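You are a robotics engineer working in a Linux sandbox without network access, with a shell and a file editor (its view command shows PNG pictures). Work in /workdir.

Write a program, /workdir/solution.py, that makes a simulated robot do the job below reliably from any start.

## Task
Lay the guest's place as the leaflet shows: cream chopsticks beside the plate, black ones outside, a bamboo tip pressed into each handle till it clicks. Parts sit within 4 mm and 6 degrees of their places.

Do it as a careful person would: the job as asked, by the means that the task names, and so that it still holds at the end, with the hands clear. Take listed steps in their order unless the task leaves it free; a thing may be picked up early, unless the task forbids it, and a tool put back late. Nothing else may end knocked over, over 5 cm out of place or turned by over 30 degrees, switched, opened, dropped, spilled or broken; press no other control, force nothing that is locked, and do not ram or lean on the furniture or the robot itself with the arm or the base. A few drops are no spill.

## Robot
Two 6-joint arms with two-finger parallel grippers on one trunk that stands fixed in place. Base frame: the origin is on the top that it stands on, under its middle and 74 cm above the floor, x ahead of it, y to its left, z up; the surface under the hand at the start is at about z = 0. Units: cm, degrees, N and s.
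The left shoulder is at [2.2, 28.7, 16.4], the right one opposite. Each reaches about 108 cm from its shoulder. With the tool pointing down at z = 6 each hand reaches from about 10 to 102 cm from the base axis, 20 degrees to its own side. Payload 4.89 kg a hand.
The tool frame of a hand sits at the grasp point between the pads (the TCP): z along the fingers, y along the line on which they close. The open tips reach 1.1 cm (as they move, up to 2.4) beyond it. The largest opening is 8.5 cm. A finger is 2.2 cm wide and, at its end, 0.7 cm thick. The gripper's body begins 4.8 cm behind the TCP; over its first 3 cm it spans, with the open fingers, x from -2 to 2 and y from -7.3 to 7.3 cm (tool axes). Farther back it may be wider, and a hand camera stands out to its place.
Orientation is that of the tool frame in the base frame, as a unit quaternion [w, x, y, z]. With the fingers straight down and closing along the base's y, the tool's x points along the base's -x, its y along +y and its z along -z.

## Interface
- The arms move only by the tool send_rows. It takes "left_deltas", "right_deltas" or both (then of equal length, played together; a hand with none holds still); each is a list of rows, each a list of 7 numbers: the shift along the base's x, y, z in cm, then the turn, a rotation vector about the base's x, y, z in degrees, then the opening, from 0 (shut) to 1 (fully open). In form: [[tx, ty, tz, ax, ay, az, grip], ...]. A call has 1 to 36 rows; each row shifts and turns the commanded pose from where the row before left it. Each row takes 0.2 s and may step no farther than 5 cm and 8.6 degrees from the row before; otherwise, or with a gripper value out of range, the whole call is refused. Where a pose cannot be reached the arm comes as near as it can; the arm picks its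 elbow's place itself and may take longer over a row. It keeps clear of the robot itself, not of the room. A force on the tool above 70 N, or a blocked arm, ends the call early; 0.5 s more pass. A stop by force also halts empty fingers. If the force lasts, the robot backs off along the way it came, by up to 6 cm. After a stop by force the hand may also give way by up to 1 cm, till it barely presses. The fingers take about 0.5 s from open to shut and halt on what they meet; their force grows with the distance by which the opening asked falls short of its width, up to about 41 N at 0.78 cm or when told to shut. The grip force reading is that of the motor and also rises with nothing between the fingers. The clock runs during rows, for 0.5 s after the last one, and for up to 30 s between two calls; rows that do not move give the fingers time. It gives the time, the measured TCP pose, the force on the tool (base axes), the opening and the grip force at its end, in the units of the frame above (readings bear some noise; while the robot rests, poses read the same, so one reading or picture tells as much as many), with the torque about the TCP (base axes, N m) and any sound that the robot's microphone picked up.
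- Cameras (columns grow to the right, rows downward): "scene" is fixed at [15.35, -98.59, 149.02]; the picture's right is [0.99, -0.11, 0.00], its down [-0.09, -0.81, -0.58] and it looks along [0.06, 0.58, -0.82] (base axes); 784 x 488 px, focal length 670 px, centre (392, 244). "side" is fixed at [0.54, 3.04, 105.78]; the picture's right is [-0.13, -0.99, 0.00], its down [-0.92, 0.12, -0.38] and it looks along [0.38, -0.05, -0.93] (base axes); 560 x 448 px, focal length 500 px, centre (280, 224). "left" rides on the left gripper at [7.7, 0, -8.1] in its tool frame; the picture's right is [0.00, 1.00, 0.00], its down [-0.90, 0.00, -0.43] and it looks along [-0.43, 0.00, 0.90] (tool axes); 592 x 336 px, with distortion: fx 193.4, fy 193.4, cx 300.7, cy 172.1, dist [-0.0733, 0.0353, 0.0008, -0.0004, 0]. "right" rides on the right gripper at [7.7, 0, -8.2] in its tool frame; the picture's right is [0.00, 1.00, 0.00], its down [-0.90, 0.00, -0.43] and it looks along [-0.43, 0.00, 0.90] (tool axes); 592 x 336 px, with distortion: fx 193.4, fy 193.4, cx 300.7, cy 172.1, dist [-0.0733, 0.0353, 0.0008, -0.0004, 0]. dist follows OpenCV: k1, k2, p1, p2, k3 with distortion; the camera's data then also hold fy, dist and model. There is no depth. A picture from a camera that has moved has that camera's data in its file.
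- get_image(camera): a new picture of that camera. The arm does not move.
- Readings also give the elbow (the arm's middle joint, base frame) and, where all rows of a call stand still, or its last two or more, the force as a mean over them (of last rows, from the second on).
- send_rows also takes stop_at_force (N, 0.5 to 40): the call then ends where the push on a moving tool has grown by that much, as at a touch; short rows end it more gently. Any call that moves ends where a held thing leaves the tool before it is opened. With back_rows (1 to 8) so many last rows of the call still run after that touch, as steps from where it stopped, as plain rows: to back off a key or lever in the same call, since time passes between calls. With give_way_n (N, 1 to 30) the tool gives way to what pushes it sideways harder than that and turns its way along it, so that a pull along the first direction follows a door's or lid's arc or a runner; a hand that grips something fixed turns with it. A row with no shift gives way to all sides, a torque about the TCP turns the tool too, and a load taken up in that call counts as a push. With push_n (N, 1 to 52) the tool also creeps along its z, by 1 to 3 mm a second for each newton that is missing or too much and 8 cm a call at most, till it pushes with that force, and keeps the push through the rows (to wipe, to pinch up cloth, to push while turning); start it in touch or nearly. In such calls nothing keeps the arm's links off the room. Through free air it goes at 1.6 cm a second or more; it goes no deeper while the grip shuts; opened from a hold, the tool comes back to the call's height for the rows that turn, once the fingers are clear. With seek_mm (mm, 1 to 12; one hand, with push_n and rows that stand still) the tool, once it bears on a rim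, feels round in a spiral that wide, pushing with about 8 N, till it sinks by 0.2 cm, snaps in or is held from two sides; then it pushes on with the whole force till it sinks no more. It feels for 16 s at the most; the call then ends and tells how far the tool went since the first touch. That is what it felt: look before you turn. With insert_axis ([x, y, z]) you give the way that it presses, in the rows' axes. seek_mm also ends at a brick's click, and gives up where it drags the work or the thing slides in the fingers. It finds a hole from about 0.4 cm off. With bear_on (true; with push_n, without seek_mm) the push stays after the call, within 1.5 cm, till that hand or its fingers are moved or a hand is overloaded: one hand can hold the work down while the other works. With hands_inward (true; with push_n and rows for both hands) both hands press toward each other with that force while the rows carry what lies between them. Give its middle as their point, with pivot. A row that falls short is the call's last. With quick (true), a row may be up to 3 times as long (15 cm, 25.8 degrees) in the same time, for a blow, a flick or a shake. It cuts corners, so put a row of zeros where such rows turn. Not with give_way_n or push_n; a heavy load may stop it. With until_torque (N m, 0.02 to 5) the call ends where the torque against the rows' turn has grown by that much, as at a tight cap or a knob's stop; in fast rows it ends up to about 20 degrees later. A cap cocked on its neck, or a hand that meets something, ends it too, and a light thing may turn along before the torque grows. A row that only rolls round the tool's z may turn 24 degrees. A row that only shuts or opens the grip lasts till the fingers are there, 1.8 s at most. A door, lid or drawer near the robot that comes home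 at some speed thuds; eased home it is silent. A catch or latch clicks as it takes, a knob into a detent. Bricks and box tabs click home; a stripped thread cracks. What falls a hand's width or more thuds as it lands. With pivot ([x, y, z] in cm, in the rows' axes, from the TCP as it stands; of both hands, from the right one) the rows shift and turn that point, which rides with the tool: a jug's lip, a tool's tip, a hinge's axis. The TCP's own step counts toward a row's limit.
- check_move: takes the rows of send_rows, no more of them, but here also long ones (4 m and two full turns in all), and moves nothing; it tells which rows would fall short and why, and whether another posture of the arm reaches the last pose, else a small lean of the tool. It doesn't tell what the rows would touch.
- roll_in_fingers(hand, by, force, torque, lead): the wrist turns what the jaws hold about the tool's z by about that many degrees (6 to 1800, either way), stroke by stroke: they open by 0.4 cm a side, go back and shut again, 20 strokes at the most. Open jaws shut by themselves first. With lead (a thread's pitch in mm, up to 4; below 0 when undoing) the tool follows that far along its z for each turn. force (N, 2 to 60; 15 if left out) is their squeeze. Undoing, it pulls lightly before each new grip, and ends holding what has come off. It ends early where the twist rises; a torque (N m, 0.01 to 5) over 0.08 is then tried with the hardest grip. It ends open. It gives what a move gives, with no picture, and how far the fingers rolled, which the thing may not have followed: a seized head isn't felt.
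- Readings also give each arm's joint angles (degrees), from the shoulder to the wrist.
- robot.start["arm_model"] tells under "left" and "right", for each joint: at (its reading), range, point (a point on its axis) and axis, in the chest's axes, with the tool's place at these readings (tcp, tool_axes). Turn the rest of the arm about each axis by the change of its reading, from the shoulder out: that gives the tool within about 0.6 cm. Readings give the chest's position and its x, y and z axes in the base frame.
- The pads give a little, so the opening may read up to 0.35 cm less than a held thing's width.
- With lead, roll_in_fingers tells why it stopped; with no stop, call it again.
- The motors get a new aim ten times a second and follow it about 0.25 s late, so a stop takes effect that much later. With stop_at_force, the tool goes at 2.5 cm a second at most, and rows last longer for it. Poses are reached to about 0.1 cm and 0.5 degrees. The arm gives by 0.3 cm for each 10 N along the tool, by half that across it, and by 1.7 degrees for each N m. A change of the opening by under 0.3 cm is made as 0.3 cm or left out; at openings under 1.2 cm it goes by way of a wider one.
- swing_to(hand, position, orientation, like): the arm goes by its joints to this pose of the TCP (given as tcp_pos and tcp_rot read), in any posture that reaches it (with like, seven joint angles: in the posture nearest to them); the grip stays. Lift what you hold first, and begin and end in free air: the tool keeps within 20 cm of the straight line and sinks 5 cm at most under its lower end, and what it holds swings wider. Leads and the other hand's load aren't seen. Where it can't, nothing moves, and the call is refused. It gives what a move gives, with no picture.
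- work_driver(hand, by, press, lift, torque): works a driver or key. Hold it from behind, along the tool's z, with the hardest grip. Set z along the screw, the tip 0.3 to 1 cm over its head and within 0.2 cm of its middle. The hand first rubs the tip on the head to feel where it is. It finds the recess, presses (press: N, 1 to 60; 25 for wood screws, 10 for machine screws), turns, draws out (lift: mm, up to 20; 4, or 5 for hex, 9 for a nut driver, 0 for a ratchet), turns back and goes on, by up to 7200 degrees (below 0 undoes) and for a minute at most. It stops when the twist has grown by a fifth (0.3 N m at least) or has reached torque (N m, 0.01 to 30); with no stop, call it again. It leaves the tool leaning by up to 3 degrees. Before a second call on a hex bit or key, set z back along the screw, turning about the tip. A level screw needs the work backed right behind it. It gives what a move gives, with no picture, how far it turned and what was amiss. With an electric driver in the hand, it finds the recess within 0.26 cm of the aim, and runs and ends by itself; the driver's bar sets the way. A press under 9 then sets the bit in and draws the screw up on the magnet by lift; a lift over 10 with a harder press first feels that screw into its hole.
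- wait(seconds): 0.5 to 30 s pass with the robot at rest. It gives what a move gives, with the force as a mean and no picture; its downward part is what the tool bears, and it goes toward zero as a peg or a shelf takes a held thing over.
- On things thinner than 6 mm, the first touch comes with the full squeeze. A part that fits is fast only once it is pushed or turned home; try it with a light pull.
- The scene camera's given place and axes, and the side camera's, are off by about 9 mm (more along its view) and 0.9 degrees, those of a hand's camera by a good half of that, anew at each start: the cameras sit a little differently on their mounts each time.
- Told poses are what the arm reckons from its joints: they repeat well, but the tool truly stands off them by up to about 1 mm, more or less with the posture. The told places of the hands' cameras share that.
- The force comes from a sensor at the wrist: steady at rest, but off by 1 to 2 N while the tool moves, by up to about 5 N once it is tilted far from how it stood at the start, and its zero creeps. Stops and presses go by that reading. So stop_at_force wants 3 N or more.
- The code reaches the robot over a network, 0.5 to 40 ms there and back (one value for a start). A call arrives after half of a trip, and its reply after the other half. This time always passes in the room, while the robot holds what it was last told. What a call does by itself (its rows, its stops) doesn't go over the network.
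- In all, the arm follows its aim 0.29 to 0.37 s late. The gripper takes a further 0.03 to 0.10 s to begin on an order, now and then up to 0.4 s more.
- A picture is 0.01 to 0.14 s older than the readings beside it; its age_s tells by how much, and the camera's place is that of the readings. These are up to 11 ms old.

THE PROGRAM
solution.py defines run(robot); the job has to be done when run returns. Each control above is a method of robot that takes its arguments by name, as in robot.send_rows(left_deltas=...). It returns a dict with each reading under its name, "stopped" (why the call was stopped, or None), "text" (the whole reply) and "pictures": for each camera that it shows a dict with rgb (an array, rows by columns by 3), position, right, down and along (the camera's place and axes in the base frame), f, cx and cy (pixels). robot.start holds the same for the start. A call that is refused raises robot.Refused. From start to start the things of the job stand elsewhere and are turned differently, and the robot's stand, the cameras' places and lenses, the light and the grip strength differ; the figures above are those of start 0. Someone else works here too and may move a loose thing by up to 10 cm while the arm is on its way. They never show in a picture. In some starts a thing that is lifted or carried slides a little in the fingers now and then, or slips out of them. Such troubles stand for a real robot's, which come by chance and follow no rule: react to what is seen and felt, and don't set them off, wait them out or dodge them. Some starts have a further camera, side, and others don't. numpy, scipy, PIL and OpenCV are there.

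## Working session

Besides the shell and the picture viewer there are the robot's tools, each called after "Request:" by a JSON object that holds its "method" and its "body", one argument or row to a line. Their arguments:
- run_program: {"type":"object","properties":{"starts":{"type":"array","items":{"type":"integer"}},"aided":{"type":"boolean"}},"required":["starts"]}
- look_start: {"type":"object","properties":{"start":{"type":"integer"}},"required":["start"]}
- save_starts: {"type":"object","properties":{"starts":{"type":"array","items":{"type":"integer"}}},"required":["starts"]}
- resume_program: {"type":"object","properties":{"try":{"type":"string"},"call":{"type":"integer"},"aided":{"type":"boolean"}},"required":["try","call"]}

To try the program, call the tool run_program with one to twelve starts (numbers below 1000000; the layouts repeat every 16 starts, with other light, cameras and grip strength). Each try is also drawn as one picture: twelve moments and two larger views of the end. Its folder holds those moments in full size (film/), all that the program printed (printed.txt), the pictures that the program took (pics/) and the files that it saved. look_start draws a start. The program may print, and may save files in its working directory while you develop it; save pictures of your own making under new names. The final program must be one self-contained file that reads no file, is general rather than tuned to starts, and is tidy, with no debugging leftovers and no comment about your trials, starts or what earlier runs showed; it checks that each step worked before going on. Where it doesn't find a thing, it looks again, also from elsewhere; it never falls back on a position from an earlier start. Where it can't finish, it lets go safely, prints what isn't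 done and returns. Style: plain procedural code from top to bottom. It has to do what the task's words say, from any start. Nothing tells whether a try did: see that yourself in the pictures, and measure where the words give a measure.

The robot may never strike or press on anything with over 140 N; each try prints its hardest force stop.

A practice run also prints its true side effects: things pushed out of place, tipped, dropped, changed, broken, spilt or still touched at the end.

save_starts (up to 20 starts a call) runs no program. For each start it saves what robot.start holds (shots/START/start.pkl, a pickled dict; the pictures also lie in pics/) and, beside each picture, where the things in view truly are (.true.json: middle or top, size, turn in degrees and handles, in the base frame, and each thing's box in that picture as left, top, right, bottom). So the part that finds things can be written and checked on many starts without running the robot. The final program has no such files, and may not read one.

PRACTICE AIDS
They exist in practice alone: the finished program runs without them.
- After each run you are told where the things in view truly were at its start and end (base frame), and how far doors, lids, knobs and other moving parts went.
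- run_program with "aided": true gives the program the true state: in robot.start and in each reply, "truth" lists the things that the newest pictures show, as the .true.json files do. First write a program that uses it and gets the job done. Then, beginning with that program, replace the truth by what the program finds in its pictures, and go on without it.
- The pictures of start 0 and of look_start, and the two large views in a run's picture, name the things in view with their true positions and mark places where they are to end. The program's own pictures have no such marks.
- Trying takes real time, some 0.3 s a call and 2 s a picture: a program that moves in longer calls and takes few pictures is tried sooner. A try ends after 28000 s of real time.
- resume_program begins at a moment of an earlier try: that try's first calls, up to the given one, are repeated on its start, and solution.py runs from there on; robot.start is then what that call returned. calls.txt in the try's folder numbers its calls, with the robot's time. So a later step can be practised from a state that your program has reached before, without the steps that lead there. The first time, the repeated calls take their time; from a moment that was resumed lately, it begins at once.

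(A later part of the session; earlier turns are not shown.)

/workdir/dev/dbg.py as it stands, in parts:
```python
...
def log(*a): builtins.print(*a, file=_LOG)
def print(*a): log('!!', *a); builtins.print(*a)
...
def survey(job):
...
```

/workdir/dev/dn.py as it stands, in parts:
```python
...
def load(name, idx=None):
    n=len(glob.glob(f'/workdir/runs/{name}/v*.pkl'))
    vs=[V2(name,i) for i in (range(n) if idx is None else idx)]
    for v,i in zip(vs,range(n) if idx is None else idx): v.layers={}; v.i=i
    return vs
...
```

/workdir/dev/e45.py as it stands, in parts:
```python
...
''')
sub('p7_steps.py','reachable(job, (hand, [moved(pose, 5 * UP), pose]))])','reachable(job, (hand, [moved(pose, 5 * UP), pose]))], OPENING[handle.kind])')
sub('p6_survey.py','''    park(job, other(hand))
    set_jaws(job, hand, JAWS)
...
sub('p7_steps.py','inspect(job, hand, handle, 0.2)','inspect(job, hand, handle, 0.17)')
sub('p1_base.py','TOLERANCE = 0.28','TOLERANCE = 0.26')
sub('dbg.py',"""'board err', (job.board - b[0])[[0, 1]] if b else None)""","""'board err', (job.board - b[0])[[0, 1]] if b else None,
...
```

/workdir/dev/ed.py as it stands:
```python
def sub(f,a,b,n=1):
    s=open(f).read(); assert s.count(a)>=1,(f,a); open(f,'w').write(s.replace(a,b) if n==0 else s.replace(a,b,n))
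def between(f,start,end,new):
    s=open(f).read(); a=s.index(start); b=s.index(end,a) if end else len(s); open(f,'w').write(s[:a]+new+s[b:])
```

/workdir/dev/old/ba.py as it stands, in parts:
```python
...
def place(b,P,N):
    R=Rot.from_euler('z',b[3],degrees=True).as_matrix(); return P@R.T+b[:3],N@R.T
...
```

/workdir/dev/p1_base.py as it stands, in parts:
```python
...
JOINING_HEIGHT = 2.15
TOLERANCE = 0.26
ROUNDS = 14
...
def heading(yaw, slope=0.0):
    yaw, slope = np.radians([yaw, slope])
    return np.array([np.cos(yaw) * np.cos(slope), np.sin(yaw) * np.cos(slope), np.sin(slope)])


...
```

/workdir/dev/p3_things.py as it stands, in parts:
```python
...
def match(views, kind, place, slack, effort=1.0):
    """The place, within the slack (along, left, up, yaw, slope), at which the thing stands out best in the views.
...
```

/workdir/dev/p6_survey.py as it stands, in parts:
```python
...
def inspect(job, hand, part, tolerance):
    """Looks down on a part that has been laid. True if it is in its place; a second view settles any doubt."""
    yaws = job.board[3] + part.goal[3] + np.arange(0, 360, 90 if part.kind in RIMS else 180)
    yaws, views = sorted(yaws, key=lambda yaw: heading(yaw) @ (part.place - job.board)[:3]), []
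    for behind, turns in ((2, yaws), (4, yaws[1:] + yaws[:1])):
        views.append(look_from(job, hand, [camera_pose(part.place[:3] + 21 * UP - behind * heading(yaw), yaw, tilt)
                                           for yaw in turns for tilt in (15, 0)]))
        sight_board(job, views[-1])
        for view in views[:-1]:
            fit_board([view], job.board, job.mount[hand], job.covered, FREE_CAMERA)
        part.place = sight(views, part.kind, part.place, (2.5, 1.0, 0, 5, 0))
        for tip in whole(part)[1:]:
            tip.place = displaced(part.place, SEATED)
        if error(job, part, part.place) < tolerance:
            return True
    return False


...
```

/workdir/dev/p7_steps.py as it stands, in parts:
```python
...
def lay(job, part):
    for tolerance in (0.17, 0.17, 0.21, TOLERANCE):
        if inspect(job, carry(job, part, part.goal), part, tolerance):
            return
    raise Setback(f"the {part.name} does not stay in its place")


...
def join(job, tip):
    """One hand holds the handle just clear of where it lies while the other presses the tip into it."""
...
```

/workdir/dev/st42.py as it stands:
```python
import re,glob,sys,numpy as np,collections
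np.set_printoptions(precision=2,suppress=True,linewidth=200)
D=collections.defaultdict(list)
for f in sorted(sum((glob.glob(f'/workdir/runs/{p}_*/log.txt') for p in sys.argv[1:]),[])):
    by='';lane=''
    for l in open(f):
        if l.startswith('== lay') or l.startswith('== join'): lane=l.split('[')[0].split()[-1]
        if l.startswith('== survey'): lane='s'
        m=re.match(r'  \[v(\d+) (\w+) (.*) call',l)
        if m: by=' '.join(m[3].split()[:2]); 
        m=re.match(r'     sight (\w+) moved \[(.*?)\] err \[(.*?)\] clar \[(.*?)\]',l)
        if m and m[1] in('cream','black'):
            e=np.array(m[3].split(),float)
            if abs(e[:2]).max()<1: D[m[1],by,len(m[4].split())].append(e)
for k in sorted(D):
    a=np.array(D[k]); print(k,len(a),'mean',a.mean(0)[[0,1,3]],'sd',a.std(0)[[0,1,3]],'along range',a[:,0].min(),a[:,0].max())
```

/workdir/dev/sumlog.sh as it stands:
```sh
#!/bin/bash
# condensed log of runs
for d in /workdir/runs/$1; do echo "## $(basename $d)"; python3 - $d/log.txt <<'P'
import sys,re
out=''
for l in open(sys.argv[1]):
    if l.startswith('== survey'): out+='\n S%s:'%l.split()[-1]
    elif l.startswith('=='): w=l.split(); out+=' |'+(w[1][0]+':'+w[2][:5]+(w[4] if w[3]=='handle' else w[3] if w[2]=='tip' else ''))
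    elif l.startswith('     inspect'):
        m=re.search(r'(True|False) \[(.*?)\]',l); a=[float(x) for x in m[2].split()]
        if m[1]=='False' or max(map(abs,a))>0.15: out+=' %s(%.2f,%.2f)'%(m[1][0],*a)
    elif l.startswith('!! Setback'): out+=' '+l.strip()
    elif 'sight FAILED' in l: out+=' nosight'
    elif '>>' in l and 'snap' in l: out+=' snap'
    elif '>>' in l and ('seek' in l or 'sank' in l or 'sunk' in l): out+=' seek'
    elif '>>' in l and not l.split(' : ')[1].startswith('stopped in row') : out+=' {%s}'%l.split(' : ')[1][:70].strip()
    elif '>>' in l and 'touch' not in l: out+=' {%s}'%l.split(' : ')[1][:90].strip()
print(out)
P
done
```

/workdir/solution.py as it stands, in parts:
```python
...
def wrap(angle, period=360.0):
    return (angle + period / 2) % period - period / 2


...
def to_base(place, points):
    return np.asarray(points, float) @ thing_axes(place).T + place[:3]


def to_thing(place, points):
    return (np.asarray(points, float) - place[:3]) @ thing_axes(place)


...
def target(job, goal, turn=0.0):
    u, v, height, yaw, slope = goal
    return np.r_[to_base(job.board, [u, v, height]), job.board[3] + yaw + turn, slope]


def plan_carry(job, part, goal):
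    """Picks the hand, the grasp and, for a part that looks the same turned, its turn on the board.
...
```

Request:
{"method": "run_program", "body": {
  "starts": [32,33,35,37,38,39,40,41,43,44],
  "aided": true
}}

```text
start 32: the program ran to its end; ended at 749 s after 537 calls; force stops 0; side effects: none; picture: runs/035_start32/film.png
truly, at the start (base frame, cm): lacquer place board middle [30.2, 3.4, 0.7], turned -86.0 degrees; chopstick rest middle [26.2, 43.2, 1.4], turned -93.0 degrees; bone plate middle [43.0, 39.0, 1.7], turned -93.0 degrees; handleless cup middle [30.4, 32.0, 3.1], turned -93.0 degrees; cream chopstick handle middle [25.9, -22.2, 2.2], turned -87.0 degrees; cream chopstick handle middle [26.2, -27.2, 2.2], turned -87.0 degrees; black chopstick handle middle [26.4, -32.2, 2.2], turned -87.0 degrees; black chopstick handle middle [26.7, -37.2, 2.2], turned -87.0 degrees; bamboo tip middle [41.0, -21.5, 2.0], turned -87.0 degrees; bamboo tip middle [41.3, -26.5, 2.0], turned -87.0 degrees; bamboo tip middle [41.5, -31.4, 2.0], turned -87.0 degrees; bamboo tip middle [41.8, -36.5, 2.0], turned -87.0 degrees; place setting leaflet middle [58.6, 3.5, 13.3], turned -90.0 degrees; chopstick tray middle [32.2, -29.4, 1.1], turned -87.0 degrees; china tray middle [37.0, 39.4, 0.7], turned -93.0 degrees
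truly, at the end (base frame, cm): lacquer place board middle [30.2, 3.4, 0.7], turned -86.0 degrees; chopstick rest middle [36.3, -4.4, 1.9], turned -86.0 degrees; bone plate middle [24.8, 10.8, 2.2], turned -16.0 degrees; handleless cup middle [37.8, 11.8, 3.6], turned -92.0 degrees; cream chopstick handle middle [28.1, -0.4, 2.0], turned -86.0 degrees; cream chopstick handle middle [28.4, -3.0, 2.0], turned -86.0 degrees; black chopstick handle middle [28.6, -6.9, 2.0], turned -86.0 degrees; black chopstick handle middle [28.8, -9.4, 2.0], turned -86.0 degrees; bamboo tip middle [39.2, 0.3, 2.7], turned -85.0 degrees; bamboo tip middle [39.5, -2.2, 2.8], turned -85.0 degrees; bamboo tip middle [39.7, -6.1, 2.7], turned -87.0 degrees; bamboo tip middle [39.9, -8.6, 2.7], turned -84.0 degrees; china tray middle [37.0, 39.4, 0.7], turned -93.0 degrees; red napkin middle [51.5, -83.8, 2.3], its own corners [[47.6, -81.2, 0.1], [51.3, -93.6, 0.1], [55.9, -82.3, 3.9], [54.9, -72.1, 0.4]], 18% lying open; chopstick tray middle [32.2, -29.3, 1.1], turned -87.0 degrees
Setback: no plate part is where one was expected.
The place is laid.
errors [0.08 0.17 0.07 0.13 0.09 0.24 0.11 0.2  0.19 0.1  0.09]
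calls {'send_rows': 285, 'check_move': 154, 'get_image': 98} real 1791 cpu 45

start 33: the program ran to its end; ended at 658 s after 436 calls; force stops 0; side effects: none; picture: runs/035_start33/film.png
truly, at the start (base frame, cm): lacquer place board middle [30.3, -0.5, 0.7], turned -13.0 degrees; chopstick rest middle [28.5, 39.3, 1.4], turned -97.0 degrees; bone plate middle [45.0, 34.1, 1.7], turned -97.0 degrees; handleless cup middle [31.9, 27.8, 3.1], turned -97.0 degrees; cream chopstick handle middle [30.0, -24.7, 2.2], turned -88.0 degrees; cream chopstick handle middle [30.1, -29.7, 2.2], turned -88.0 degrees; black chopstick handle middle [30.3, -34.7, 2.2], turned -88.0 degrees; black chopstick handle middle [30.4, -39.7, 2.2], turned -88.0 degrees; bamboo tip middle [45.1, -24.4, 2.0], turned -88.0 degrees; bamboo tip middle [45.2, -29.4, 2.0], turned -88.0 degrees; bamboo tip middle [45.4, -34.3, 2.0], turned -89.0 degrees; bamboo tip middle [45.5, -39.4, 2.0], turned -88.0 degrees; place setting leaflet middle [64.0, -3.4, 13.3], turned -89.0 degrees; chopstick tray middle [36.2, -32.1, 1.1], turned -88.0 degrees; china tray middle [39.0, 34.9, 0.7], turned -97.0 degrees
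truly, at the end (base frame, cm): lacquer place board middle [30.3, -0.5, 0.7], turned -13.0 degrees; chopstick rest middle [39.6, 3.0, 1.9], turned -13.0 degrees; bone plate middle [21.7, -3.4, 2.2], turned -49.0 degrees; handleless cup middle [24.6, 9.3, 3.6], turned -110.0 degrees; cream chopstick handle middle [33.5, -3.6, 2.0], turned -13.0 degrees; cream chopstick handle middle [36.0, -4.1, 2.0], turned -13.0 degrees; black chopstick handle middle [39.7, -5.0, 2.0], turned -13.0 degrees; black chopstick handle middle [42.3, -5.6, 2.0], turned -13.0 degrees; bamboo tip middle [36.1, 7.2, 2.7], turned -12.0 degrees; bamboo tip middle [38.5, 6.8, 2.8], turned -11.0 degrees; bamboo tip middle [42.3, 5.8, 2.7], turned -12.0 degrees; bamboo tip middle [44.8, 5.3, 2.7], turned -12.0 degrees; china tray middle [39.0, 34.9, 0.7], turned -97.0 degrees; chopstick tray middle [36.2, -32.1, 1.1], turned -89.0 degrees
The place is laid.
errors [0.08 0.16 0.08 0.11 0.16 0.31 0.07 0.26 0.2  0.09 0.05]
calls {'send_rows': 244, 'check_move': 120, 'get_image': 72} real 1665 cpu 43

start 35: the program ran to its end; ended at 762 s after 541 calls; force stops 0; side effects: none; picture: runs/035_start35/film.png
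truly, at the start (base frame, cm): lacquer place board middle [32.2, 3.7, 0.7], turned -91.0 degrees; chopstick rest middle [24.0, 40.5, 1.4], turned -84.0 degrees; bone plate middle [41.2, 39.0, 1.7], turned -84.0 degrees; handleless cup middle [29.9, 30.0, 3.1], turned -84.0 degrees; cream chopstick handle middle [24.8, -21.7, 2.2], turned -90.0 degrees; cream chopstick handle middle [24.8, -26.7, 2.2], turned -90.0 degrees; black chopstick handle middle [24.9, -31.7, 2.2], turned -90.0 degrees; black chopstick handle middle [24.9, -36.7, 2.2], turned -90.0 degrees; bamboo tip middle [39.9, -21.6, 2.0], turned -89.0 degrees; bamboo tip middle [39.9, -26.6, 2.0], turned -89.0 degrees; bamboo tip middle [40.0, -31.5, 2.0], turned -90.0 degrees; bamboo tip middle [40.0, -36.6, 2.0], turned -89.0 degrees; place setting leaflet middle [60.8, -0.2, 13.3], turned -89.0 degrees; china tray middle [35.2, 38.4, 0.7], turned -84.0 degrees
truly, at the end (base frame, cm): lacquer place board middle [32.2, 3.8, 0.7], turned -92.0 degrees; chopstick rest middle [37.4, -4.6, 1.9], turned -92.0 degrees; bone plate middle [27.8, 11.7, 2.2], turned -21.0 degrees; handleless cup middle [40.7, 11.3, 3.6], turned -88.0 degrees; cream chopstick handle middle [29.9, 0.1, 2.0], turned -92.0 degrees; cream chopstick handle middle [29.7, -2.5, 2.0], turned -92.0 degrees; black chopstick handle middle [29.5, -6.2, 2.0], turned -92.0 degrees; black chopstick handle middle [29.5, -8.8, 2.0], turned -92.0 degrees; bamboo tip middle [41.0, -0.2, 2.8], turned -93.0 degrees; bamboo tip middle [40.8, -2.9, 2.7], turned -90.0 degrees; bamboo tip middle [40.7, -6.7, 2.7], turned -94.0 degrees; bamboo tip middle [40.6, -9.3, 2.8], turned -91.0 degrees; china tray middle [35.3, 38.4, 0.7], turned -84.0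 degrees; red napkin middle [51.5, -83.9, 2.3], its own corners [[47.6, -81.2, 0.1], [51.3, -93.6, 0.1], [55.8, -82.3, 3.9], [54.8, -72.1, 0.4]], 18% lying open; chopstick tray middle [30.8, -28.9, 1.1], turned -90.0 degrees
The place is laid.
errors [0.04 0.1  0.12 0.13 0.05 0.06 0.2  0.18 0.11 0.06 0.1 ]
calls {'send_rows': 292, 'check_move': 150, 'get_image': 99} real 1718 cpu 41

start 37: the program ran to its end; ended at 755 s after 508 calls; force stops 0; side effects: none; picture: runs/035_start37/film.png
truly, at the start (base frame, cm): lacquer place board middle [33.0, 2.5, 0.7], turned -91.0 degrees; chopstick rest middle [20.5, 37.2, 1.4], turned -87.0 degrees; bone plate middle [37.6, 34.9, 1.7], turned -87.0 degrees; handleless cup middle [25.9, 26.5, 3.1], turned -87.0 degrees; cream chopstick handle middle [27.1, -21.0, 2.2], turned -90.0 degrees; cream chopstick handle middle [27.1, -26.0, 2.2], turned -90.0 degrees; black chopstick handle middle [27.1, -31.0, 2.2], turned -90.0 degrees; black chopstick handle middle [27.1, -36.0, 2.2], turned -90.0 degrees; bamboo tip middle [42.3, -21.0, 2.0], turned -90.0 degrees; bamboo tip middle [42.3, -26.0, 2.0], turned -90.0 degrees; bamboo tip middle [42.3, -31.0, 2.0], turned -90.0 degrees; bamboo tip middle [42.3, -36.0, 2.0], turned -90.0 degrees; place setting leaflet middle [61.0, 1.5, 13.3], turned -90.0 degrees; chopstick tray middle [33.1, -28.5, 1.1], turned -90.0 degrees
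truly, at the end (base frame, cm): lacquer place board middle [32.6, 2.7, 0.7], turned -91.0 degrees; chopstick rest middle [37.9, -5.6, 1.9], turned -91.0 degrees; bone plate middle [27.9, 10.5, 2.2], turned -21.0 degrees; handleless cup middle [40.9, 10.2, 3.6], turned -91.0 degrees; cream chopstick handle middle [30.1, -0.9, 2.0], turned -91.0 degrees; cream chopstick handle middle [30.2, -3.5, 2.0], turned -91.0 degrees; black chopstick handle middle [30.0, -7.3, 2.0], turned -91.0 degrees; black chopstick handle middle [30.0, -9.9, 2.0], turned -91.0 degrees; bamboo tip middle [41.2, -1.1, 2.7], turned -90.0 degrees; bamboo tip middle [41.4, -3.8, 2.8], turned -90.0 degrees; bamboo tip middle [41.2, -7.6, 2.7], turned -93.0 degrees; bamboo tip middle [41.1, -10.2, 2.7], turned -90.0 degrees; china tray middle [31.6, 34.6, 0.7], turned -87.0 degrees; red napkin middle [51.5, -83.9, 2.3], its own corners [[47.6, -81.2, 0.1], [51.3, -93.6, 0.1], [55.8, -82.3, 3.9], [54.8, -72.1, 0.4]], 18% lying open; chopstick tray middle [33.1, -28.5, 1.1], turned -90.0 degrees
The place is laid.
errors [0.03 0.22 0.08 0.18 0.12 0.32 0.05 0.19 0.21 0.09 0.12]
calls {'send_rows': 289, 'check_move': 133, 'get_image': 86} real 1741 cpu 40

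start 38: the program ran to its end; ended at 630 s after 444 calls; force stops 0; side effects: none; picture: runs/035_start38/film.png
truly, at the start (base frame, cm): lacquer place board middle [37.2, 3.3, 0.7], turned -94.0 degrees; chopstick rest middle [25.7, 41.5, 1.4], turned -88.0 degrees; bone plate middle [42.8, 39.1, 1.7], turned -88.0 degrees; handleless cup middle [31.0, 30.8, 3.1], turned -88.0 degrees; cream chopstick handle middle [32.1, -21.8, 2.2], turned -90.0 degrees; cream chopstick handle middle [32.1, -26.8, 2.2], turned -90.0 degrees; black chopstick handle middle [32.1, -31.8, 2.2], turned -90.0 degrees; black chopstick handle middle [32.1, -36.8, 2.2], turned -90.0 degrees; bamboo tip middle [47.2, -21.8, 2.0], turned -90.0 degrees; bamboo tip middle [47.2, -26.8, 2.0], turned -90.0 degrees; bamboo tip middle [47.2, -31.7, 2.0], turned -90.0 degrees; bamboo tip middle [47.2, -36.8, 2.0], turned -90.0 degrees; place setting leaflet middle [63.6, 3.5, 13.3], turned -90.0 degrees; china tray middle [36.9, 38.8, 0.7], turned -88.0 degrees; chopstick tray middle [38.0, -29.3, 1.1], turned -90.0 degrees
truly, at the end (base frame, cm): lacquer place board middle [37.2, 3.3, 0.7], turned -94.0 degrees; chopstick rest middle [42.2, -5.3, 1.9], turned -94.0 degrees; bone plate middle [33.0, 11.3, 2.2], turned 55.0 degrees; handleless cup middle [45.8, 10.5, 3.6], turned -87.0 degrees; cream chopstick handle middle [34.9, -0.2, 2.0], turned -94.0 degrees; cream chopstick handle middle [34.6, -2.8, 2.0], turned -94.0 degrees; black chopstick handle middle [34.4, -6.7, 2.0], turned -94.0 degrees; black chopstick handle middle [34.3, -9.3, 2.0], turned -94.0 degrees; bamboo tip middle [46.0, -1.1, 2.8], turned -93.0 degrees; bamboo tip middle [45.7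, -3.6, 2.8], turned -93.0 degrees; bamboo tip middle [45.5, -7.4, 2.8], turned -96.0 degrees; bamboo tip middle [45.4, -10.0, 2.8], turned -92.0 degrees; china tray middle [36.9, 38.8, 0.7], turned -88.0 degrees; red napkin middle [56.5, -83.9, 2.3], its own corners [[52.6, -81.2, 0.1], [56.3, -93.6, 0.1], [60.8, -82.3, 3.9], [59.8, -72.1, 0.4]], 18% lying open; chopstick tray middle [38.0, -29.3, 1.1], turned -90.0 degrees
The place is laid.
errors [0.1  0.15 0.06 0.1  0.15 0.17 0.06 0.07 0.12 0.07 0.09]
calls {'send_rows': 246, 'check_move': 123, 'get_image': 75} real 1442 cpu 39

start 39: the program ran to its end; ended at 743 s after 512 calls; force stops 0; side effects: none; picture: runs/035_start39/film.png
truly, at the start (base frame, cm): lacquer place board middle [31.0, 9.2, 0.7], turned 169.0 degrees; chopstick rest middle [26.2, 46.3, 1.4], turned -94.0 degrees; bone plate middle [42.9, 41.9, 1.7], turned -94.0 degrees; handleless cup middle [30.2, 35.0, 3.1], turned -94.0 degrees; cream chopstick handle middle [30.1, -16.1, 2.2], turned -87.0 degrees; cream chopstick handle middle [30.4, -21.1, 2.2], turned -87.0 degrees; black chopstick handle middle [30.6, -26.1, 2.2], turned -87.0 degrees; black chopstick handle middle [30.9, -31.1, 2.2], turned -87.0 degrees; bamboo tip middle [45.2, -15.4, 2.0], turned -87.0 degrees; bamboo tip middle [45.5, -20.4, 2.0], turned -87.0 degrees; bamboo tip middle [45.7, -25.3, 2.0], turned -87.0 degrees; bamboo tip middle [46.0, -30.4, 2.0], turned -87.0 degrees; place setting leaflet middle [65.6, 11.0, 13.3], turned -94.0 degrees; chopstick tray middle [36.4, -23.3, 1.1], turned -87.0 degrees; china tray middle [36.9, 42.3, 0.7], turned -94.0 degrees
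truly, at the end (base frame, cm): lacquer place board middle [30.8, 9.1, 0.7], turned 168.0 degrees; chopstick rest middle [21.7, 5.4, 1.9], turned -11.0 degrees; bone plate middle [39.5, 12.3, 2.2], turned -105.0 degrees; handleless cup middle [36.7, -0.5, 3.6], turned -102.0 degrees; cream chopstick handle middle [27.7, 11.9, 2.0], turned 169.0 degrees; cream chopstick handle middle [25.1, 12.4, 2.0], turned 169.0 degrees; black chopstick handle middle [21.4, 13.3, 2.0], turned 168.0 degrees; black chopstick handle middle [18.9, 13.9, 2.0], turned 168.0 degrees; bamboo tip middle [25.4, 1.0, 2.8], turned 170.0 degrees; bamboo tip middle [22.9, 1.5, 2.8], turned 170.0 degrees; bamboo tip middle [19.1, 2.4, 2.8], turned 166.0 degrees; bamboo tip middle [16.7, 3.0, 2.8], turned 173.0 degrees; china tray middle [36.9, 42.3, 0.7], turned -94.0 degrees; red napkin middle [56.5, -78.9, 2.3], its own corners [[52.6, -76.2, 0.1], [56.3, -88.6, 0.1], [60.8, -77.3, 3.9], [59.8, -67.1, 0.4]], 18% lying open
The place is laid.
errors [0.06 0.14 0.15 0.06 0.1  0.13 0.18 0.06 0.18 0.02 0.16]
calls {'send_rows': 284, 'check_move': 144, 'get_image': 84} real 1868 cpu 42

start 40: the program ran to its end; ended at 712 s after 504 calls; force stops 0; side effects: none; picture: runs/035_start40/film.png
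truly, at the start (base frame, cm): lacquer place board middle [32.6, 3.7, 0.7], turned -88.0 degrees; chopstick rest middle [23.8, 43.0, 1.4], turned -90.0 degrees; bone plate middle [40.8, 39.7, 1.7], turned -90.0 degrees; handleless cup middle [28.6, 32.0, 3.1], turned -90.0 degrees; cream chopstick handle middle [26.9, -21.6, 2.2], turned -93.0 degrees; cream chopstick handle middle [26.7, -26.6, 2.2], turned -93.0 degrees; black chopstick handle middle [26.5, -31.6, 2.2], turned -93.0 degrees; black chopstick handle middle [26.2, -36.6, 2.2], turned -93.0 degrees; bamboo tip middle [42.0, -22.4, 2.0], turned -93.0 degrees; bamboo tip middle [41.8, -27.4, 2.0], turned -93.0 degrees; bamboo tip middle [41.5, -32.3, 2.0], turned -93.0 degrees; bamboo tip middle [41.3, -37.4, 2.0], turned -93.0 degrees; place setting leaflet middle [59.7, 2.0, 13.3], turned -92.0 degrees; china tray middle [34.8, 39.8, 0.7], turned -90.0 degrees; chopstick tray middle [32.5, -29.4, 1.1], turned -93.0 degrees
truly, at the end (base frame, cm): lacquer place board middle [32.6, 3.7, 0.7], turned -88.0 degrees; chopstick rest middle [38.4, -4.3, 1.9], turned -88.0 degrees; bone plate middle [27.6, 11.4, 2.2], turned 45.0 degrees; handleless cup middle [40.7, 11.6, 3.6], turned -89.0 degrees; cream chopstick handle middle [30.5, 0.0, 2.0], turned -89.0 degrees; cream chopstick handle middle [30.4, -2.6, 2.0], turned -88.0 degrees; black chopstick handle middle [30.8, -6.3, 2.0], turned -89.0 degrees; black chopstick handle middle [30.7, -9.1, 2.0], turned -88.0 degrees; bamboo tip middle [41.7, 0.3, 2.8], turned -87.0 degrees; bamboo tip middle [41.5, -2.3, 2.7], turned -87.0 degrees; bamboo tip middle [41.9, -6.2, 2.8], turned -91.0 degrees; bamboo tip middle [41.8, -8.7, 2.7], turned -87.0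 degrees; china tray middle [34.8, 39.8, 0.7], turned -90.0 degrees; red napkin middle [51.5, -83.9, 2.3], its own corners [[47.6, -81.2, 0.1], [51.3, -93.6, 0.1], [55.8, -82.3, 3.9], [54.8, -72.1, 0.4]], 18% lying open; chopstick tray middle [32.5, -29.6, 1.1], turned -93.0 degrees
The place is laid.
errors [0.1  0.07 0.2  0.2  0.09 0.08 0.28 0.1  0.19 0.18 0.08]
calls {'send_rows': 284, 'check_move': 134, 'get_image': 86} real 1632 cpu 38

start 41: the program ran to its end; ended at 710 s after 510 calls; force stops 0; side effects: none; picture: runs/035_start41/film.png
truly, at the start (base frame, cm): lacquer place board middle [32.6, 8.5, 0.7], turned -90.0 degrees; chopstick rest middle [23.6, 48.5, 1.4], turned -96.0 degrees; bone plate middle [40.2, 43.5, 1.7], turned -96.0 degrees; handleless cup middle [27.2, 37.0, 3.1], turned -96.0 degrees; cream chopstick handle middle [25.0, -16.4, 2.2], turned -93.0 degrees; cream chopstick handle middle [24.8, -21.4, 2.2], turned -93.0 degrees; black chopstick handle middle [24.5, -26.4, 2.2], turned -93.0 degrees; black chopstick handle middle [24.3, -31.4, 2.2], turned -93.0 degrees; bamboo tip middle [40.1, -17.2, 2.0], turned -93.0 degrees; bamboo tip middle [39.9, -22.2, 2.0], turned -93.0 degrees; bamboo tip middle [39.6, -27.1, 2.0], turned -93.0 degrees; bamboo tip middle [39.4, -32.2, 2.0], turned -93.0 degrees; place setting leaflet middle [59.2, 3.3, 13.3], turned -87.0 degrees; chopstick tray middle [30.6, -24.2, 1.1], turned -93.0 degrees; china tray middle [34.2, 44.1, 0.7], turned -96.0 degrees
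truly, at the end (base frame, cm): lacquer place board middle [32.6, 8.5, 0.7], turned -90.0 degrees; chopstick rest middle [38.1, 0.3, 1.9], turned -90.0 degrees; bone plate middle [27.8, 16.3, 2.2], turned -168.0 degrees; handleless cup middle [40.7, 16.2, 3.6], turned -94.0 degrees; cream chopstick handle middle [30.3, 4.8, 2.0], turned -90.0 degrees; cream chopstick handle middle [30.4, 2.2, 2.0], turned -90.0 degrees; black chopstick handle middle [30.4, -4.2, 2.0], turned -90.0 degrees; black chopstick handle middle [30.5, -1.6, 2.0], turned -90.0 degrees; bamboo tip middle [41.4, 4.8, 2.7], turned -89.0 degrees; bamboo tip middle [41.5, 2.2, 2.7], turned -89.0 degrees; bamboo tip middle [41.6, -1.6, 2.8], turned -92.0 degrees; bamboo tip middle [41.5, -4.2, 2.8], turned -88.0 degrees; china tray middle [34.2, 44.1, 0.7], turned -96.0 degrees; red napkin middle [51.5, -78.9, 2.3], its own corners [[47.6, -76.2, 0.1], [51.3, -88.6, 0.1], [55.8, -77.3, 3.9], [54.8, -67.1, 0.4]], 18% lying open
The place is laid.
errors [0.05 0.1  0.04 0.13 0.05 0.21 0.16 0.09 0.06 0.11 0.04]
calls {'send_rows': 269, 'check_move': 147, 'get_image': 94} real 1610 cpu 81

start 43: the program ran to its end; ended at 657 s after 459 calls; force stops 0; side effects: none; picture: runs/035_start43/film.png
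truly, at the start (base frame, cm): lacquer place board middle [32.3, 3.3, 0.7], turned -89.0 degrees; chopstick rest middle [23.7, 41.2, 1.4], turned -83.0 degrees; bone plate middle [41.0, 40.1, 1.7], turned -83.0 degrees; handleless cup middle [29.8, 30.9, 3.1], turned -83.0 degrees; cream chopstick handle middle [27.1, -21.0, 2.2], turned -90.0 degrees; cream chopstick handle middle [27.1, -26.0, 2.2], turned -90.0 degrees; black chopstick handle middle [27.1, -31.0, 2.2], turned -90.0 degrees; black chopstick handle middle [27.1, -36.0, 2.2], turned -90.0 degrees; bamboo tip middle [42.3, -21.0, 2.0], turned -90.0 degrees; bamboo tip middle [42.3, -26.0, 2.0], turned -90.0 degrees; bamboo tip middle [42.3, -31.0, 2.0], turned -90.0 degrees; bamboo tip middle [42.3, -36.0, 2.0], turned -90.0 degrees; place setting leaflet middle [61.3, -0.3, 13.3], turned -91.0 degrees; chopstick tray middle [33.1, -28.5, 1.1], turned -90.0 degrees; china tray middle [35.0, 39.4, 0.7], turned -83.0 degrees
truly, at the end (base frame, cm): lacquer place board middle [32.3, 3.3, 0.7], turned -89.0 degrees; chopstick rest middle [37.9, -4.9, 1.9], turned -89.0 degrees; bone plate middle [27.3, 11.0, 2.2], turned -16.0 degrees; handleless cup middle [40.3, 11.1, 3.6], turned -78.0 degrees; cream chopstick handle middle [30.2, -0.4, 2.0], turned -90.0 degrees; cream chopstick handle middle [30.2, -3.1, 2.0], turned -89.0 degrees; black chopstick handle middle [30.2, -6.9, 2.0], turned -89.0 degrees; black chopstick handle middle [30.2, -9.5, 2.0], turned -89.0 degrees; bamboo tip middle [41.3, -0.4, 2.8], turned -88.0 degrees; bamboo tip middle [41.3, -2.9, 2.8], turned -88.0 degrees; bamboo tip middle [41.3, -6.7, 2.8], turned -91.0 degrees; bamboo tip middle [41.3, -9.4, 2.8], turned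 -88.0 degrees; china tray middle [35.0, 39.4, 0.7], turned -83.0 degrees; red napkin middle [51.5, -83.9, 2.3], its own corners [[47.6, -81.2, 0.1], [51.3, -93.6, 0.1], [55.8, -82.3, 3.9], [54.8, -72.1, 0.4]], 18% lying open; chopstick tray middle [33.1, -28.5, 1.1], turned -90.0 degrees
The place is laid.
errors [0.07 0.07 0.09 0.09 0.1  0.12 0.06 0.08 0.15 0.1  0.12]
calls {'send_rows': 257, 'check_move': 125, 'get_image': 77} real 1516 cpu 40

start 44: the program ran to its end; ended at 725 s after 522 calls; force stops 0; side effects: none; picture: runs/035_start44/film.png
truly, at the start (base frame, cm): lacquer place board middle [32.2, 3.3, 0.7], turned -90.0 degrees; chopstick rest middle [19.8, 43.7, 1.4], turned -91.0 degrees; bone plate middle [36.8, 40.2, 1.7], turned -91.0 degrees; handleless cup middle [24.4, 32.6, 3.1], turned -91.0 degrees; cream chopstick handle middle [24.5, -22.0, 2.2], turned -88.0 degrees; cream chopstick handle middle [24.7, -27.0, 2.2], turned -88.0 degrees; black chopstick handle middle [24.9, -32.0, 2.2], turned -88.0 degrees; black chopstick handle middle [25.0, -37.0, 2.2], turned -88.0 degrees; bamboo tip middle [39.6, -21.6, 2.0], turned -88.0 degrees; bamboo tip middle [39.8, -26.6, 2.0], turned -88.0 degrees; bamboo tip middle [39.9, -31.5, 2.0], turned -88.0 degrees; bamboo tip middle [40.1, -36.6, 2.0], turned -88.0 degrees; place setting leaflet middle [59.0, -2.0, 13.3], turned -87.0 degrees; chopstick tray middle [30.7, -29.4, 1.1], turned -88.0 degrees
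truly, at the end (base frame, cm): lacquer place board middle [32.3, 3.4, 0.7], turned -91.0 degrees; chopstick rest middle [37.7, -4.9, 1.9], turned -91.0 degrees; bone plate middle [27.5, 11.2, 2.2], turned 43.0 degrees; handleless cup middle [40.5, 11.1, 3.6], turned -89.0 degrees; cream chopstick handle middle [30.0, -0.3, 2.0], turned -91.0 degrees; cream chopstick handle middle [30.0, -2.9, 2.0], turned -91.0 degrees; black chopstick handle middle [30.0, -6.7, 2.0], turned -91.0 degrees; black chopstick handle middle [29.9, -9.3, 2.0], turned -91.0 degrees; bamboo tip middle [41.1, -0.5, 2.7], turned -90.0 degrees; bamboo tip middle [41.1, -3.0, 2.8], turned -89.0 degrees; bamboo tip middle [41.1, -7.0, 2.8], turned -93.0 degrees; bamboo tip middle [41.0, -9.5, 2.8], turned -89.0 degrees; china tray middle [30.8, 40.3, 0.7], turned -91.0 degrees; red napkin middle [51.5, -83.9, 2.3], its own corners [[47.6, -81.2, 0.1], [51.3, -93.6, 0.1], [55.8, -82.3, 3.9], [54.8, -72.1, 0.4]], 18% lying open; chopstick tray middle [30.7, -29.3, 1.1], turned -88.0 degrees
Setback: no plate part is where one was expected.
The place is laid.
errors [0.07 0.07 0.06 0.09 0.06 0.18 0.08 0.16 0.08 0.14 0.15]
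calls {'send_rows': 280, 'check_move': 149, 'get_image': 93} real 1690 cpu 42
```

```bash
cd /workdir/dev; ./sumlog.sh "035_*" | cut -c1-600; grep -h "sight FAILED" ../runs/03[45]_*/log.txt; python3 st42.py 035 | cut -c1-140; grep -h "^final tip" ../runs/035_start3[37]/log.txt
```

```text
## 035_start32

 S8.8: |l:chops |l:cream1 |l:cream2 |l:black3 |l:black4 |j:tip1 snap |j:tip2 snap |j:tip3 snap |j:tip4 snap T(0.16,-0.04) |l:cup |l:plate nosight !! Setback: no plate part is where one was expected.
 S618.5: |l:plate
 S719.5:
## 035_start33

 S9.4: |l:chops {the right tool went since the first touch: [0.04, 0.09, -0.48] [-3.6 -} |l:cream1 |l:cream2 |l:black3 |l:black4 |j:tip1 snap |j:tip2 snap |j:tip3 snap |j:tip4 snap |l:cup |l:plate
 S619.9:
## 035_start35

 S9.8: |l:chops {the right tool went since the first touch: [0.02, -0.09, -0.4] [-0.5} |l:cream1 |l:cream2 |l:black3 F(0.15,-0.12) |l:black4 |j:tip1 snap |j:tip2 snap |j:tip3 snap |j:tip4 snap |l:cup |l:plate
 S635.3: F(0.07,-0.34) |l:cream1
 S732.0:
## 035_start37

 S9.4: |l:chops {the right tool went since the first touch: [-0.31, 0.2, -0.35] [ 2.6 -} {the right tool went since the first touch: [-0.03, -0.13, -0.41] [ 5.1} F(0.04,-0.23) {the right tool went since the first touch: [0.03, -0.2, -0.4] [ 4.  -0} T(0.03,-0.16) |l:cream1 |l:cream2 F(-0.01,0.19) |l:black3 |l:black4 |j:tip1 snap |j:tip2 snap F(-0.01,-0.20) |l:cream2 |j:tip3 snap |j:tip4 snap |l:cup T(0.16,0.03) |l:plate
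 S725.7: T(-0.06,-0.20) T(0.18,0.03)
## 035_start38

 S9.5: |l:chops |l:cream1 |l:cream2 |l:black3 |l:black4 |j:tip1 snap |j:tip2 snap |j:tip3 snap |j:tip4 snap |l:cup |l:plate
 S600.0:
## 035_start39

 S9.1: |l:chops {the right tool went since the first touch: [-0.02, -0.1, -0.49] [-5.1} |l:cream1 |l:cream2 |l:black3 |l:black4 |j:tip1 snap |j:tip2 snap |j:tip3 snap |j:tip4 snap |l:cup |l:plate
 S705.5: T(-0.02,0.16) T(-0.03,0.17)
## 035_start40

 S10.2: |l:chops |l:cream1 F(-0.03,-0.23) |l:cream2 T(-0.05,0.16) |l:black3 |l:black4 |j:tip1 snap F(-0.14,-0.18) |l:cream1 |j:tip2 snap |j:tip3 snap F(-0.14,-0.13) |l:black3 |j:tip4 snap |l:cup |l:plate
 S682.0: T(-0.08,-0.21) T(-0.20,-0.03)
## 035_start41

 S9.0: |l:chops |l:cream1 |l:cream2 |l:black3 |l:black4 |j:tip1 snap |j:tip2 snap |j:tip3 snap |j:tip4 snap |l:cup |l:plate
 S680.3:
## 035_start43

 S9.2: |l:chops |l:cream1 F(-0.04,0.18) |l:cream2 |l:black3 |l:black4 T(0.16,0.03) |j:tip1 snap |j:tip2 snap |j:tip3 snap |j:tip4 snap |l:cup |l:plate
 S626.5:
## 035_start44

 S9.6: |l:chops {the right tool went since the first touch: [0.11, -0.18, -0.4] [2.5 7.} |l:cream1 |l:cream2 |l:black3 |l:black4 |j:tip1 snap |j:tip2 snap |j:tip3 snap |j:tip4 snap |l:cup F(0.18,-0.08) T(-0.01,-0.16) |l:plate nosight !! Setback: no plate part is where one was expected.
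 S592.9: |l:plate
 S695.9: T(-0.05,-0.21) T(-0.06,-0.20)
     sight FAILED cup exp-truth [-4.03 -1.06  0.    0.  ]
     sight FAILED plate exp-truth [6.48 0.55 0.   0.  ]
     sight FAILED plate exp-truth [8.07 0.8  0.   0.  ]
     sight FAILED plate exp-truth [ 4.98 -4.34  0.    0.  ]
('black', 'inspect join', 1) 20 mean [-0.03 -0.02  0.02] sd [0.07 0.08 0.42] along range -0.12 0.09
('black', 'inspect join', 2) 5 mean [-0.03 -0.03 -0.29] sd [0.04 0.03 0.31] along range -0.1 0.03
('black', 'inspect lay', 1) 22 mean [-0.05 -0.01  0.12] sd [0.07 0.06 0.53] along range -0.2 0.11
('black', 'inspect lay', 2) 2 mean [-0.01  0.03 -0.6 ] sd [0.01 0.1  0.15] along range -0.02 0.01
('black', 'inspect survey', 1) 26 mean [-0.06  0.01  0.01] sd [0.08 0.05 0.39] along range -0.18 0.14
('black', 'join', 1) 23 mean [0.02 0.02 0.39] sd [0.05 0.08 0.44] along range -0.08 0.09
('black', 'set_down carry', 1) 22 mean [ 0.03  0.04 -0.16] sd [0.08 0.06 0.44] along range -0.13 0.17
('black', 'set_down join', 1) 23 mean [0.02 0.05 0.1 ] sd [0.09 0.05 0.32] along range -0.17 0.21
('black', 'take carry', 1) 22 mean [-0.01  0.04 -0.32] sd [0.06 0.06 0.4 ] along range -0.13 0.08
('black', 'take join', 1) 23 mean [ 0.06  0.05 -0.02] sd [0.11 0.05 0.46] along range -0.13 0.28
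('cream', 'inspect join', 1) 20 mean [-0.03 -0.01 -0.28] sd [0.11 0.05 0.33] along range -0.23 0.22
('cream', 'inspect join', 2) 5 mean [ 0.05 -0.02 -0.4 ] sd [0.14 0.06 0.28] along range -0.14 0.27
('cream', 'inspect lay', 1) 26 mean [-0.01  0.   -0.31] sd [0.09 0.07 0.34] along range -0.13 0.24
('cream', 'inspect lay', 2) 7 mean [-0.01 -0.02 -0.29] sd [0.11 0.05 0.24] along range -0.12 0.23
('cream', 'inspect survey', 1) 26 mean [-0.07  0.04 -0.32] sd [0.08 0.05 0.3 ] along range -0.29 0.12
('cream', 'inspect survey', 2) 1 mean [-0.14  0.05 -0.43] sd [0. 0. 0.] along range -0.14 -0.14
('cream', 'join', 1) 21 mean [0.15 0.01 0.06] sd [0.08 0.06 0.67] along range 0.04 0.34
('cream', 'set_down carry', 1) 26 mean [-0.05  0.01 -0.11] sd [0.14 0.05 0.33] along range -0.29 0.25
('cream', 'set_down join', 1) 21 mean [ 0.02  0.01 -0.15] sd [0.1  0.06 0.34] along range -0.09 0.28
('cream', 'take carry', 1) 26 mean [ 0.02 -0.02 -0.19] sd [0.08 0.06 0.29] along range -0.12 0.17
('cream', 'take join', 1) 21 mean [-0.09  0.04 -0.1 ] sd [0.08 0.04 0.26] along range -0.23 0.06
final tip 1 [ 0.23 -0.15 -0.15]
final tip 2 [ 0.05  0.   -0.05]
final tip 3 [ 0.18 -0.12 -0.15]
final tip 4 [ 0.13 -0.05 -0.15]
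final tip 1 [-0.1  -0.26 -0.15]
final tip 2 [-0.01 -0.   -0.05]
final tip 3 [-0.   -0.11 -0.15]
final tip 4 [-0.   -0.15 -0.15]
```

```bash
cd /workdir/dev; cat > st46.py <<'E'
import re,glob,sys,numpy as np,collections
np.set_printoptions(precision=2,suppress=True,linewidth=200)
D=collections.defaultdict(list);F=collections.defaultdict(list)
for f in sorted(sum((glob.glob(f'/workdir/runs/{p}_*/log.txt') for p in sys.argv[1:]),[])):
    for l in open(f):
        m=re.match(r'  \[v(\d+) (\w+) (.*) call',l)
        if m: by=' '.join(m[3].split()[1:2])
        m=re.match(r'     sight (\w+) moved .* clar \[(.*?)\]',l)
        if m: kind=m[1]; n=len(m[2].split())
        m=re.match(r'     inspect .* (True|False) \[(.*?)\] board err .* true \[(.*?)\]',l)
        if m: D[kind,by,n].append(np.array(m[2].split(),float)-np.array(m[3].split(),float))
        m=re.match(r'final (\w+).*\[(.*)\]',l)
        if m: F[m[1]].append(np.array(m[2].split(),float))
for k in sorted(D):
    a=np.array(D[k]); print(k,len(a),'mean',a.mean(0),'sd',a.std(0),'max',abs(a).max(0))
for k in F:
    a=np.array(F[k]); print('final',k,len(a),'mean',a.mean(0),'sd',a.std(0),'max',np.hypot(*a[:,:2].T).max().round(2))
E
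python3 st46.py 035
```

```text
('black', 'join', 1) 15 mean [-0.    0.01] sd [0.1  0.05] max [0.21 0.1 ]
('black', 'join', 2) 5 mean [-0.04 -0.04] sd [0.05 0.06] max [0.09 0.16]
('black', 'lay', 1) 20 mean [ 0.   -0.04] sd [0.08 0.06] max [0.21 0.17]
('black', 'lay', 2) 2 mean [-0.01  0.01] sd [0.06 0.04] max [0.07 0.04]
('black', 'survey', 1) 26 mean [-0.05  0.  ] sd [0.06 0.06] max [0.21 0.13]
('cream', 'join', 1) 15 mean [0.02 0.01] sd [0.06 0.06] max [0.11 0.1 ]
('cream', 'join', 2) 5 mean [ 0.01 -0.02] sd [0.02 0.05] max [0.03 0.08]
('cream', 'lay', 1) 19 mean [-0.  0.] sd [0.06 0.07] max [0.11 0.19]
('cream', 'lay', 2) 7 mean [-0.   -0.04] sd [0.04 0.11] max [0.07 0.23]
('cream', 'survey', 1) 25 mean [-0.02 -0.  ] sd [0.06 0.06] max [0.12 0.17]
('cream', 'survey', 2) 1 mean [ 0.07 -0.09] sd [0. 0.] max [0.07 0.09]
('cup', 'lay', 1) 10 mean [ 0.04 -0.01] sd [0.04 0.05] max [0.11 0.08]
('cup', 'lay', 2) 1 mean [0.04 0.01] sd [0. 0.] max [0.04 0.01]
('cup', 'survey', 1) 13 mean [ 0.05 -0.02] sd [0.05 0.04] max [0.13 0.08]
('plate', 'lay', 1) 10 mean [0.06 0.02] sd [0.04 0.04] max [0.14 0.08]
('plate', 'survey', 1) 11 mean [0.06 0.03] sd [0.04 0.05] max [0.13 0.09]
('rest', 'lay', 1) 10 mean [-0.03 -0.07] sd [0.06 0.05] max [0.15 0.16]
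('rest', 'lay', 2) 1 mean [-0.04 -0.24] sd [0. 0.] max [0.04 0.24]
('rest', 'survey', 1) 13 mean [-0.07 -0.01] sd [0.03 0.07] max [0.13 0.11]
final chopstick 10 mean [0.01 0.05 0.  ] sd [0.04 0.03 0.  ] max 0.09
final cream 20 mean [-0.   -0.02 -0.04] sd [0.06 0.1  0.  ] max 0.22
final black 20 mean [ 0.01 -0.02 -0.04] sd [0.06 0.08 0.  ] max 0.19
final tip 40 mean [ 0.02 -0.05 -0.09] sd [0.08 0.09 0.05] max 0.28
final cup 10 mean [ 0.01 -0.02  0.  ] sd [0.06 0.08 0.  ] max 0.18
final plate 10 mean [ 0.   -0.04  0.  ] sd [0.05 0.08 0.  ] max 0.16
```

```bash
cd /workdir/dev; python3 - <<'E'
from ed import *
sub('p1_base.py','TOLERANCE = 0.26','TOLERANCE = 0.24')
sub('p7_steps.py','(0.17, 0.17, 0.21, TOLERANCE)','(0.17, 0.17, 0.2, TOLERANCE)')
sub('p6_survey.py','''    yaws, views = sorted(yaws, key=lambda yaw: heading(yaw) @ (part.place - job.board)[:3]), []
''','''    yaws, views = sorted(yaws, key=lambda yaw: heading(yaw) @ (part.place - job.board)[:3]), []
    tolerance += 0.12 * (part.kind == "rest")  # its frame holds it more exactly than it can be seen
''')
E
cat probe1.py; cat xk.sh; python3 - <<'E'
import pickle,numpy as np
L=pickle.load(open('layouts.pkl','rb'))
for n in range(16):
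    d={t['name']:t for t in L[n]}
    b=d['lacquer place board']; r=d['chopstick rest']; p=d['bone plate']; h=[t for t in L[n] if 'cream' in t['name']]
    print(n,b['centre'][:2],b['yaw'],'rest',r['centre'][:2],r['yaw'],'dy',round(r['centre'][1]-b['centre'][1],1),'plate',p['centre'][:2],'h',max(t['centre'][1] for t in h),h[0]['centre'][0])
E
```

```text
def _run(robot):
    job = SimpleNamespace(robot=robot, reply=robot.start, parts=[], fixtures=[], board=None, covered=set(),
                          aim={}, grip=dict.fromkeys(HANDS, 1.0), load=dict.fromkeys(HANDS), mount={hand: np.zeros(6) for hand in HANDS})
    for hand in HANDS:
        job.aim[hand] = measured_pose(job, hand)
        raised = np.r_[job.aim[hand][:2], max(job.aim[hand][2], 35.0), job.aim[hand][3:]]
        go(job, hand, raised, np.r_[38.0, raised[1:]])
    rest = [tplace(t) for t in robot.start['truth'] if kind_of(t['name']) == 'rest'][0]
    set_jaws(job, 'right', 3.2)
    out = open('log.txt', 'w')
    for lp in ([40, 10, 55, 0, 0, 0], [45, 35, 55, 0, 0, 0], [30, -5, 62, 0, 0, 0]):
        go(job, 'left', np.array(lp, float))
        go(job, 'right', np.array([30, 10, 16, -90, 25, 0.]))
        print(lp, rest, file=out)
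        for tilt in (15, 20, 25, 30, 35):
            row = []
            for along in (0, 1.6, 3.2, 4.5):
                p = carried(pinch(along, 0.35, tilt), ORIGIN, rest); q = moved(backed(p, 12), [4, -4, 0])
                row.append(''.join('Y' if _reachable(job, right=[q, x]) else '-' for x in (p, backed(p, 4.5), moved(p, 3 * UP))))
            print(tilt, row, file=out)
        go(job, 'right', np.array([38, -30, 16, -90, 25, 0.]))
#!/bin/bash
cd /workdir/dev; f=$1; shift; cat p[0-9]_*.py dbg.py xbase.py $f > ../solution.py; for a in "$@"; do echo "$a" >> ../solution.py; done
0 [30.2, 3.4] -86.0 rest [26.2, 43.2] -93.0 dy 39.8 plate [43.0, 39.0] h -22.2 25.9
1 [30.3, -0.5] -13.0 rest [28.5, 39.3] -97.0 dy 39.8 plate [45.0, 34.1] h -24.7 30.0
2 [37.6, 9.5] -90.0 rest [25.4, 44.8] -88.0 dy 35.3 plate [42.5, 42.2] h -14.9 30.8
3 [32.2, 3.7] -91.0 rest [24.0, 40.5] -84.0 dy 36.8 plate [41.2, 39.0] h -21.6 24.8
4 [31.0, 4.3] -92.0 rest [23.6, 42.5] -91.0 dy 38.2 plate [40.6, 39.0] h -20.2 26.3
5 [33.0, 2.5] -91.0 rest [20.5, 37.2] -87.0 dy 34.7 plate [37.6, 34.9] h -21.0 27.2
6 [37.2, 3.3] -94.0 rest [25.7, 41.5] -88.0 dy 38.2 plate [42.8, 39.1] h -21.8 32.1
7 [31.0, 9.2] 169.0 rest [26.2, 46.3] -94.0 dy 37.1 plate [42.9, 41.9] h -16.1 30.1
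8 [32.6, 3.8] -88.0 rest [23.8, 43.0] -90.0 dy 39.2 plate [40.8, 39.8] h -21.6 26.9
9 [32.6, 8.5] -90.0 rest [23.6, 48.5] -96.0 dy 40.0 plate [40.2, 43.5] h -16.4 25.0
10 [35.1, -1.6] -95.0 rest [24.6, 35.2] -91.0 dy 36.8 plate [41.5, 31.6] h -26.0 32.1
11 [32.3, 3.3] -89.0 rest [23.7, 41.2] -83.0 dy 37.9 plate [41.0, 40.1] h -21.0 27.1
12 [32.2, 3.3] -90.0 rest [19.8, 43.7] -91.0 dy 40.4 plate [36.8, 40.2] h -22.0 24.5
13 [32.6, 3.5] -90.0 rest [19.5, 38.9] -89.0 dy 35.4 plate [36.6, 36.1] h -21.0 27.1
14 [30.5, -1.2] 86.0 rest [25.5, 36.4] -88.0 dy 37.6 plate [42.6, 33.9] h -26.0 32.1
15 [32.9, 4.4] -88.0 rest [23.2, 43.2] -96.0 dy 38.8 plate [39.8, 38.3] h -22.3 24.5
```

```bash
cd /workdir/dev; cat > x47.py <<'E'

def work(job):
    survey(job)
    rest, cup, plate = job.parts[0], job.parts[9], job.parts[10]
    cup_rel, plate_rel = to_thing(rest.place, cup.place[:3]), to_thing(rest.place, plate.place[:3])
    flip = 1 if wrap(rest.place[3]) > 0 else -1
    for x, y in ((21, 46), (19.5, 46), (21, 49), (19.5, 49), (18.5, 49), (18.5, 43)):
        for yaw in (83, 96):
            rest.place = np.array([x, y, 1.4, yaw + 90 - 90 * flip, 0.0])
            plate.place[:3] = to_base(rest.place, plate_rel); out = []
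            for away in (0, 1):
                cup.place[:3] = target(job, (-7, 5, 2.6, 0, 0))[:3] if away else to_base(rest.place, cup_rel)
                try:
                    h, g, turn = plan_carry(job, rest, rest.goal); out.append((h, np.round(g[[0, 3, 4]], 1).tolist())); break
                except Setback: out.append(None)
            print(x, y, yaw, out)
    raise Stop
STOP_AFTER_SURVEY = False
def _verdict(job): pass
E
cat p[0-9]_*.py dbg.py x47.py > ../solution.py
```

```text
(no output)
```

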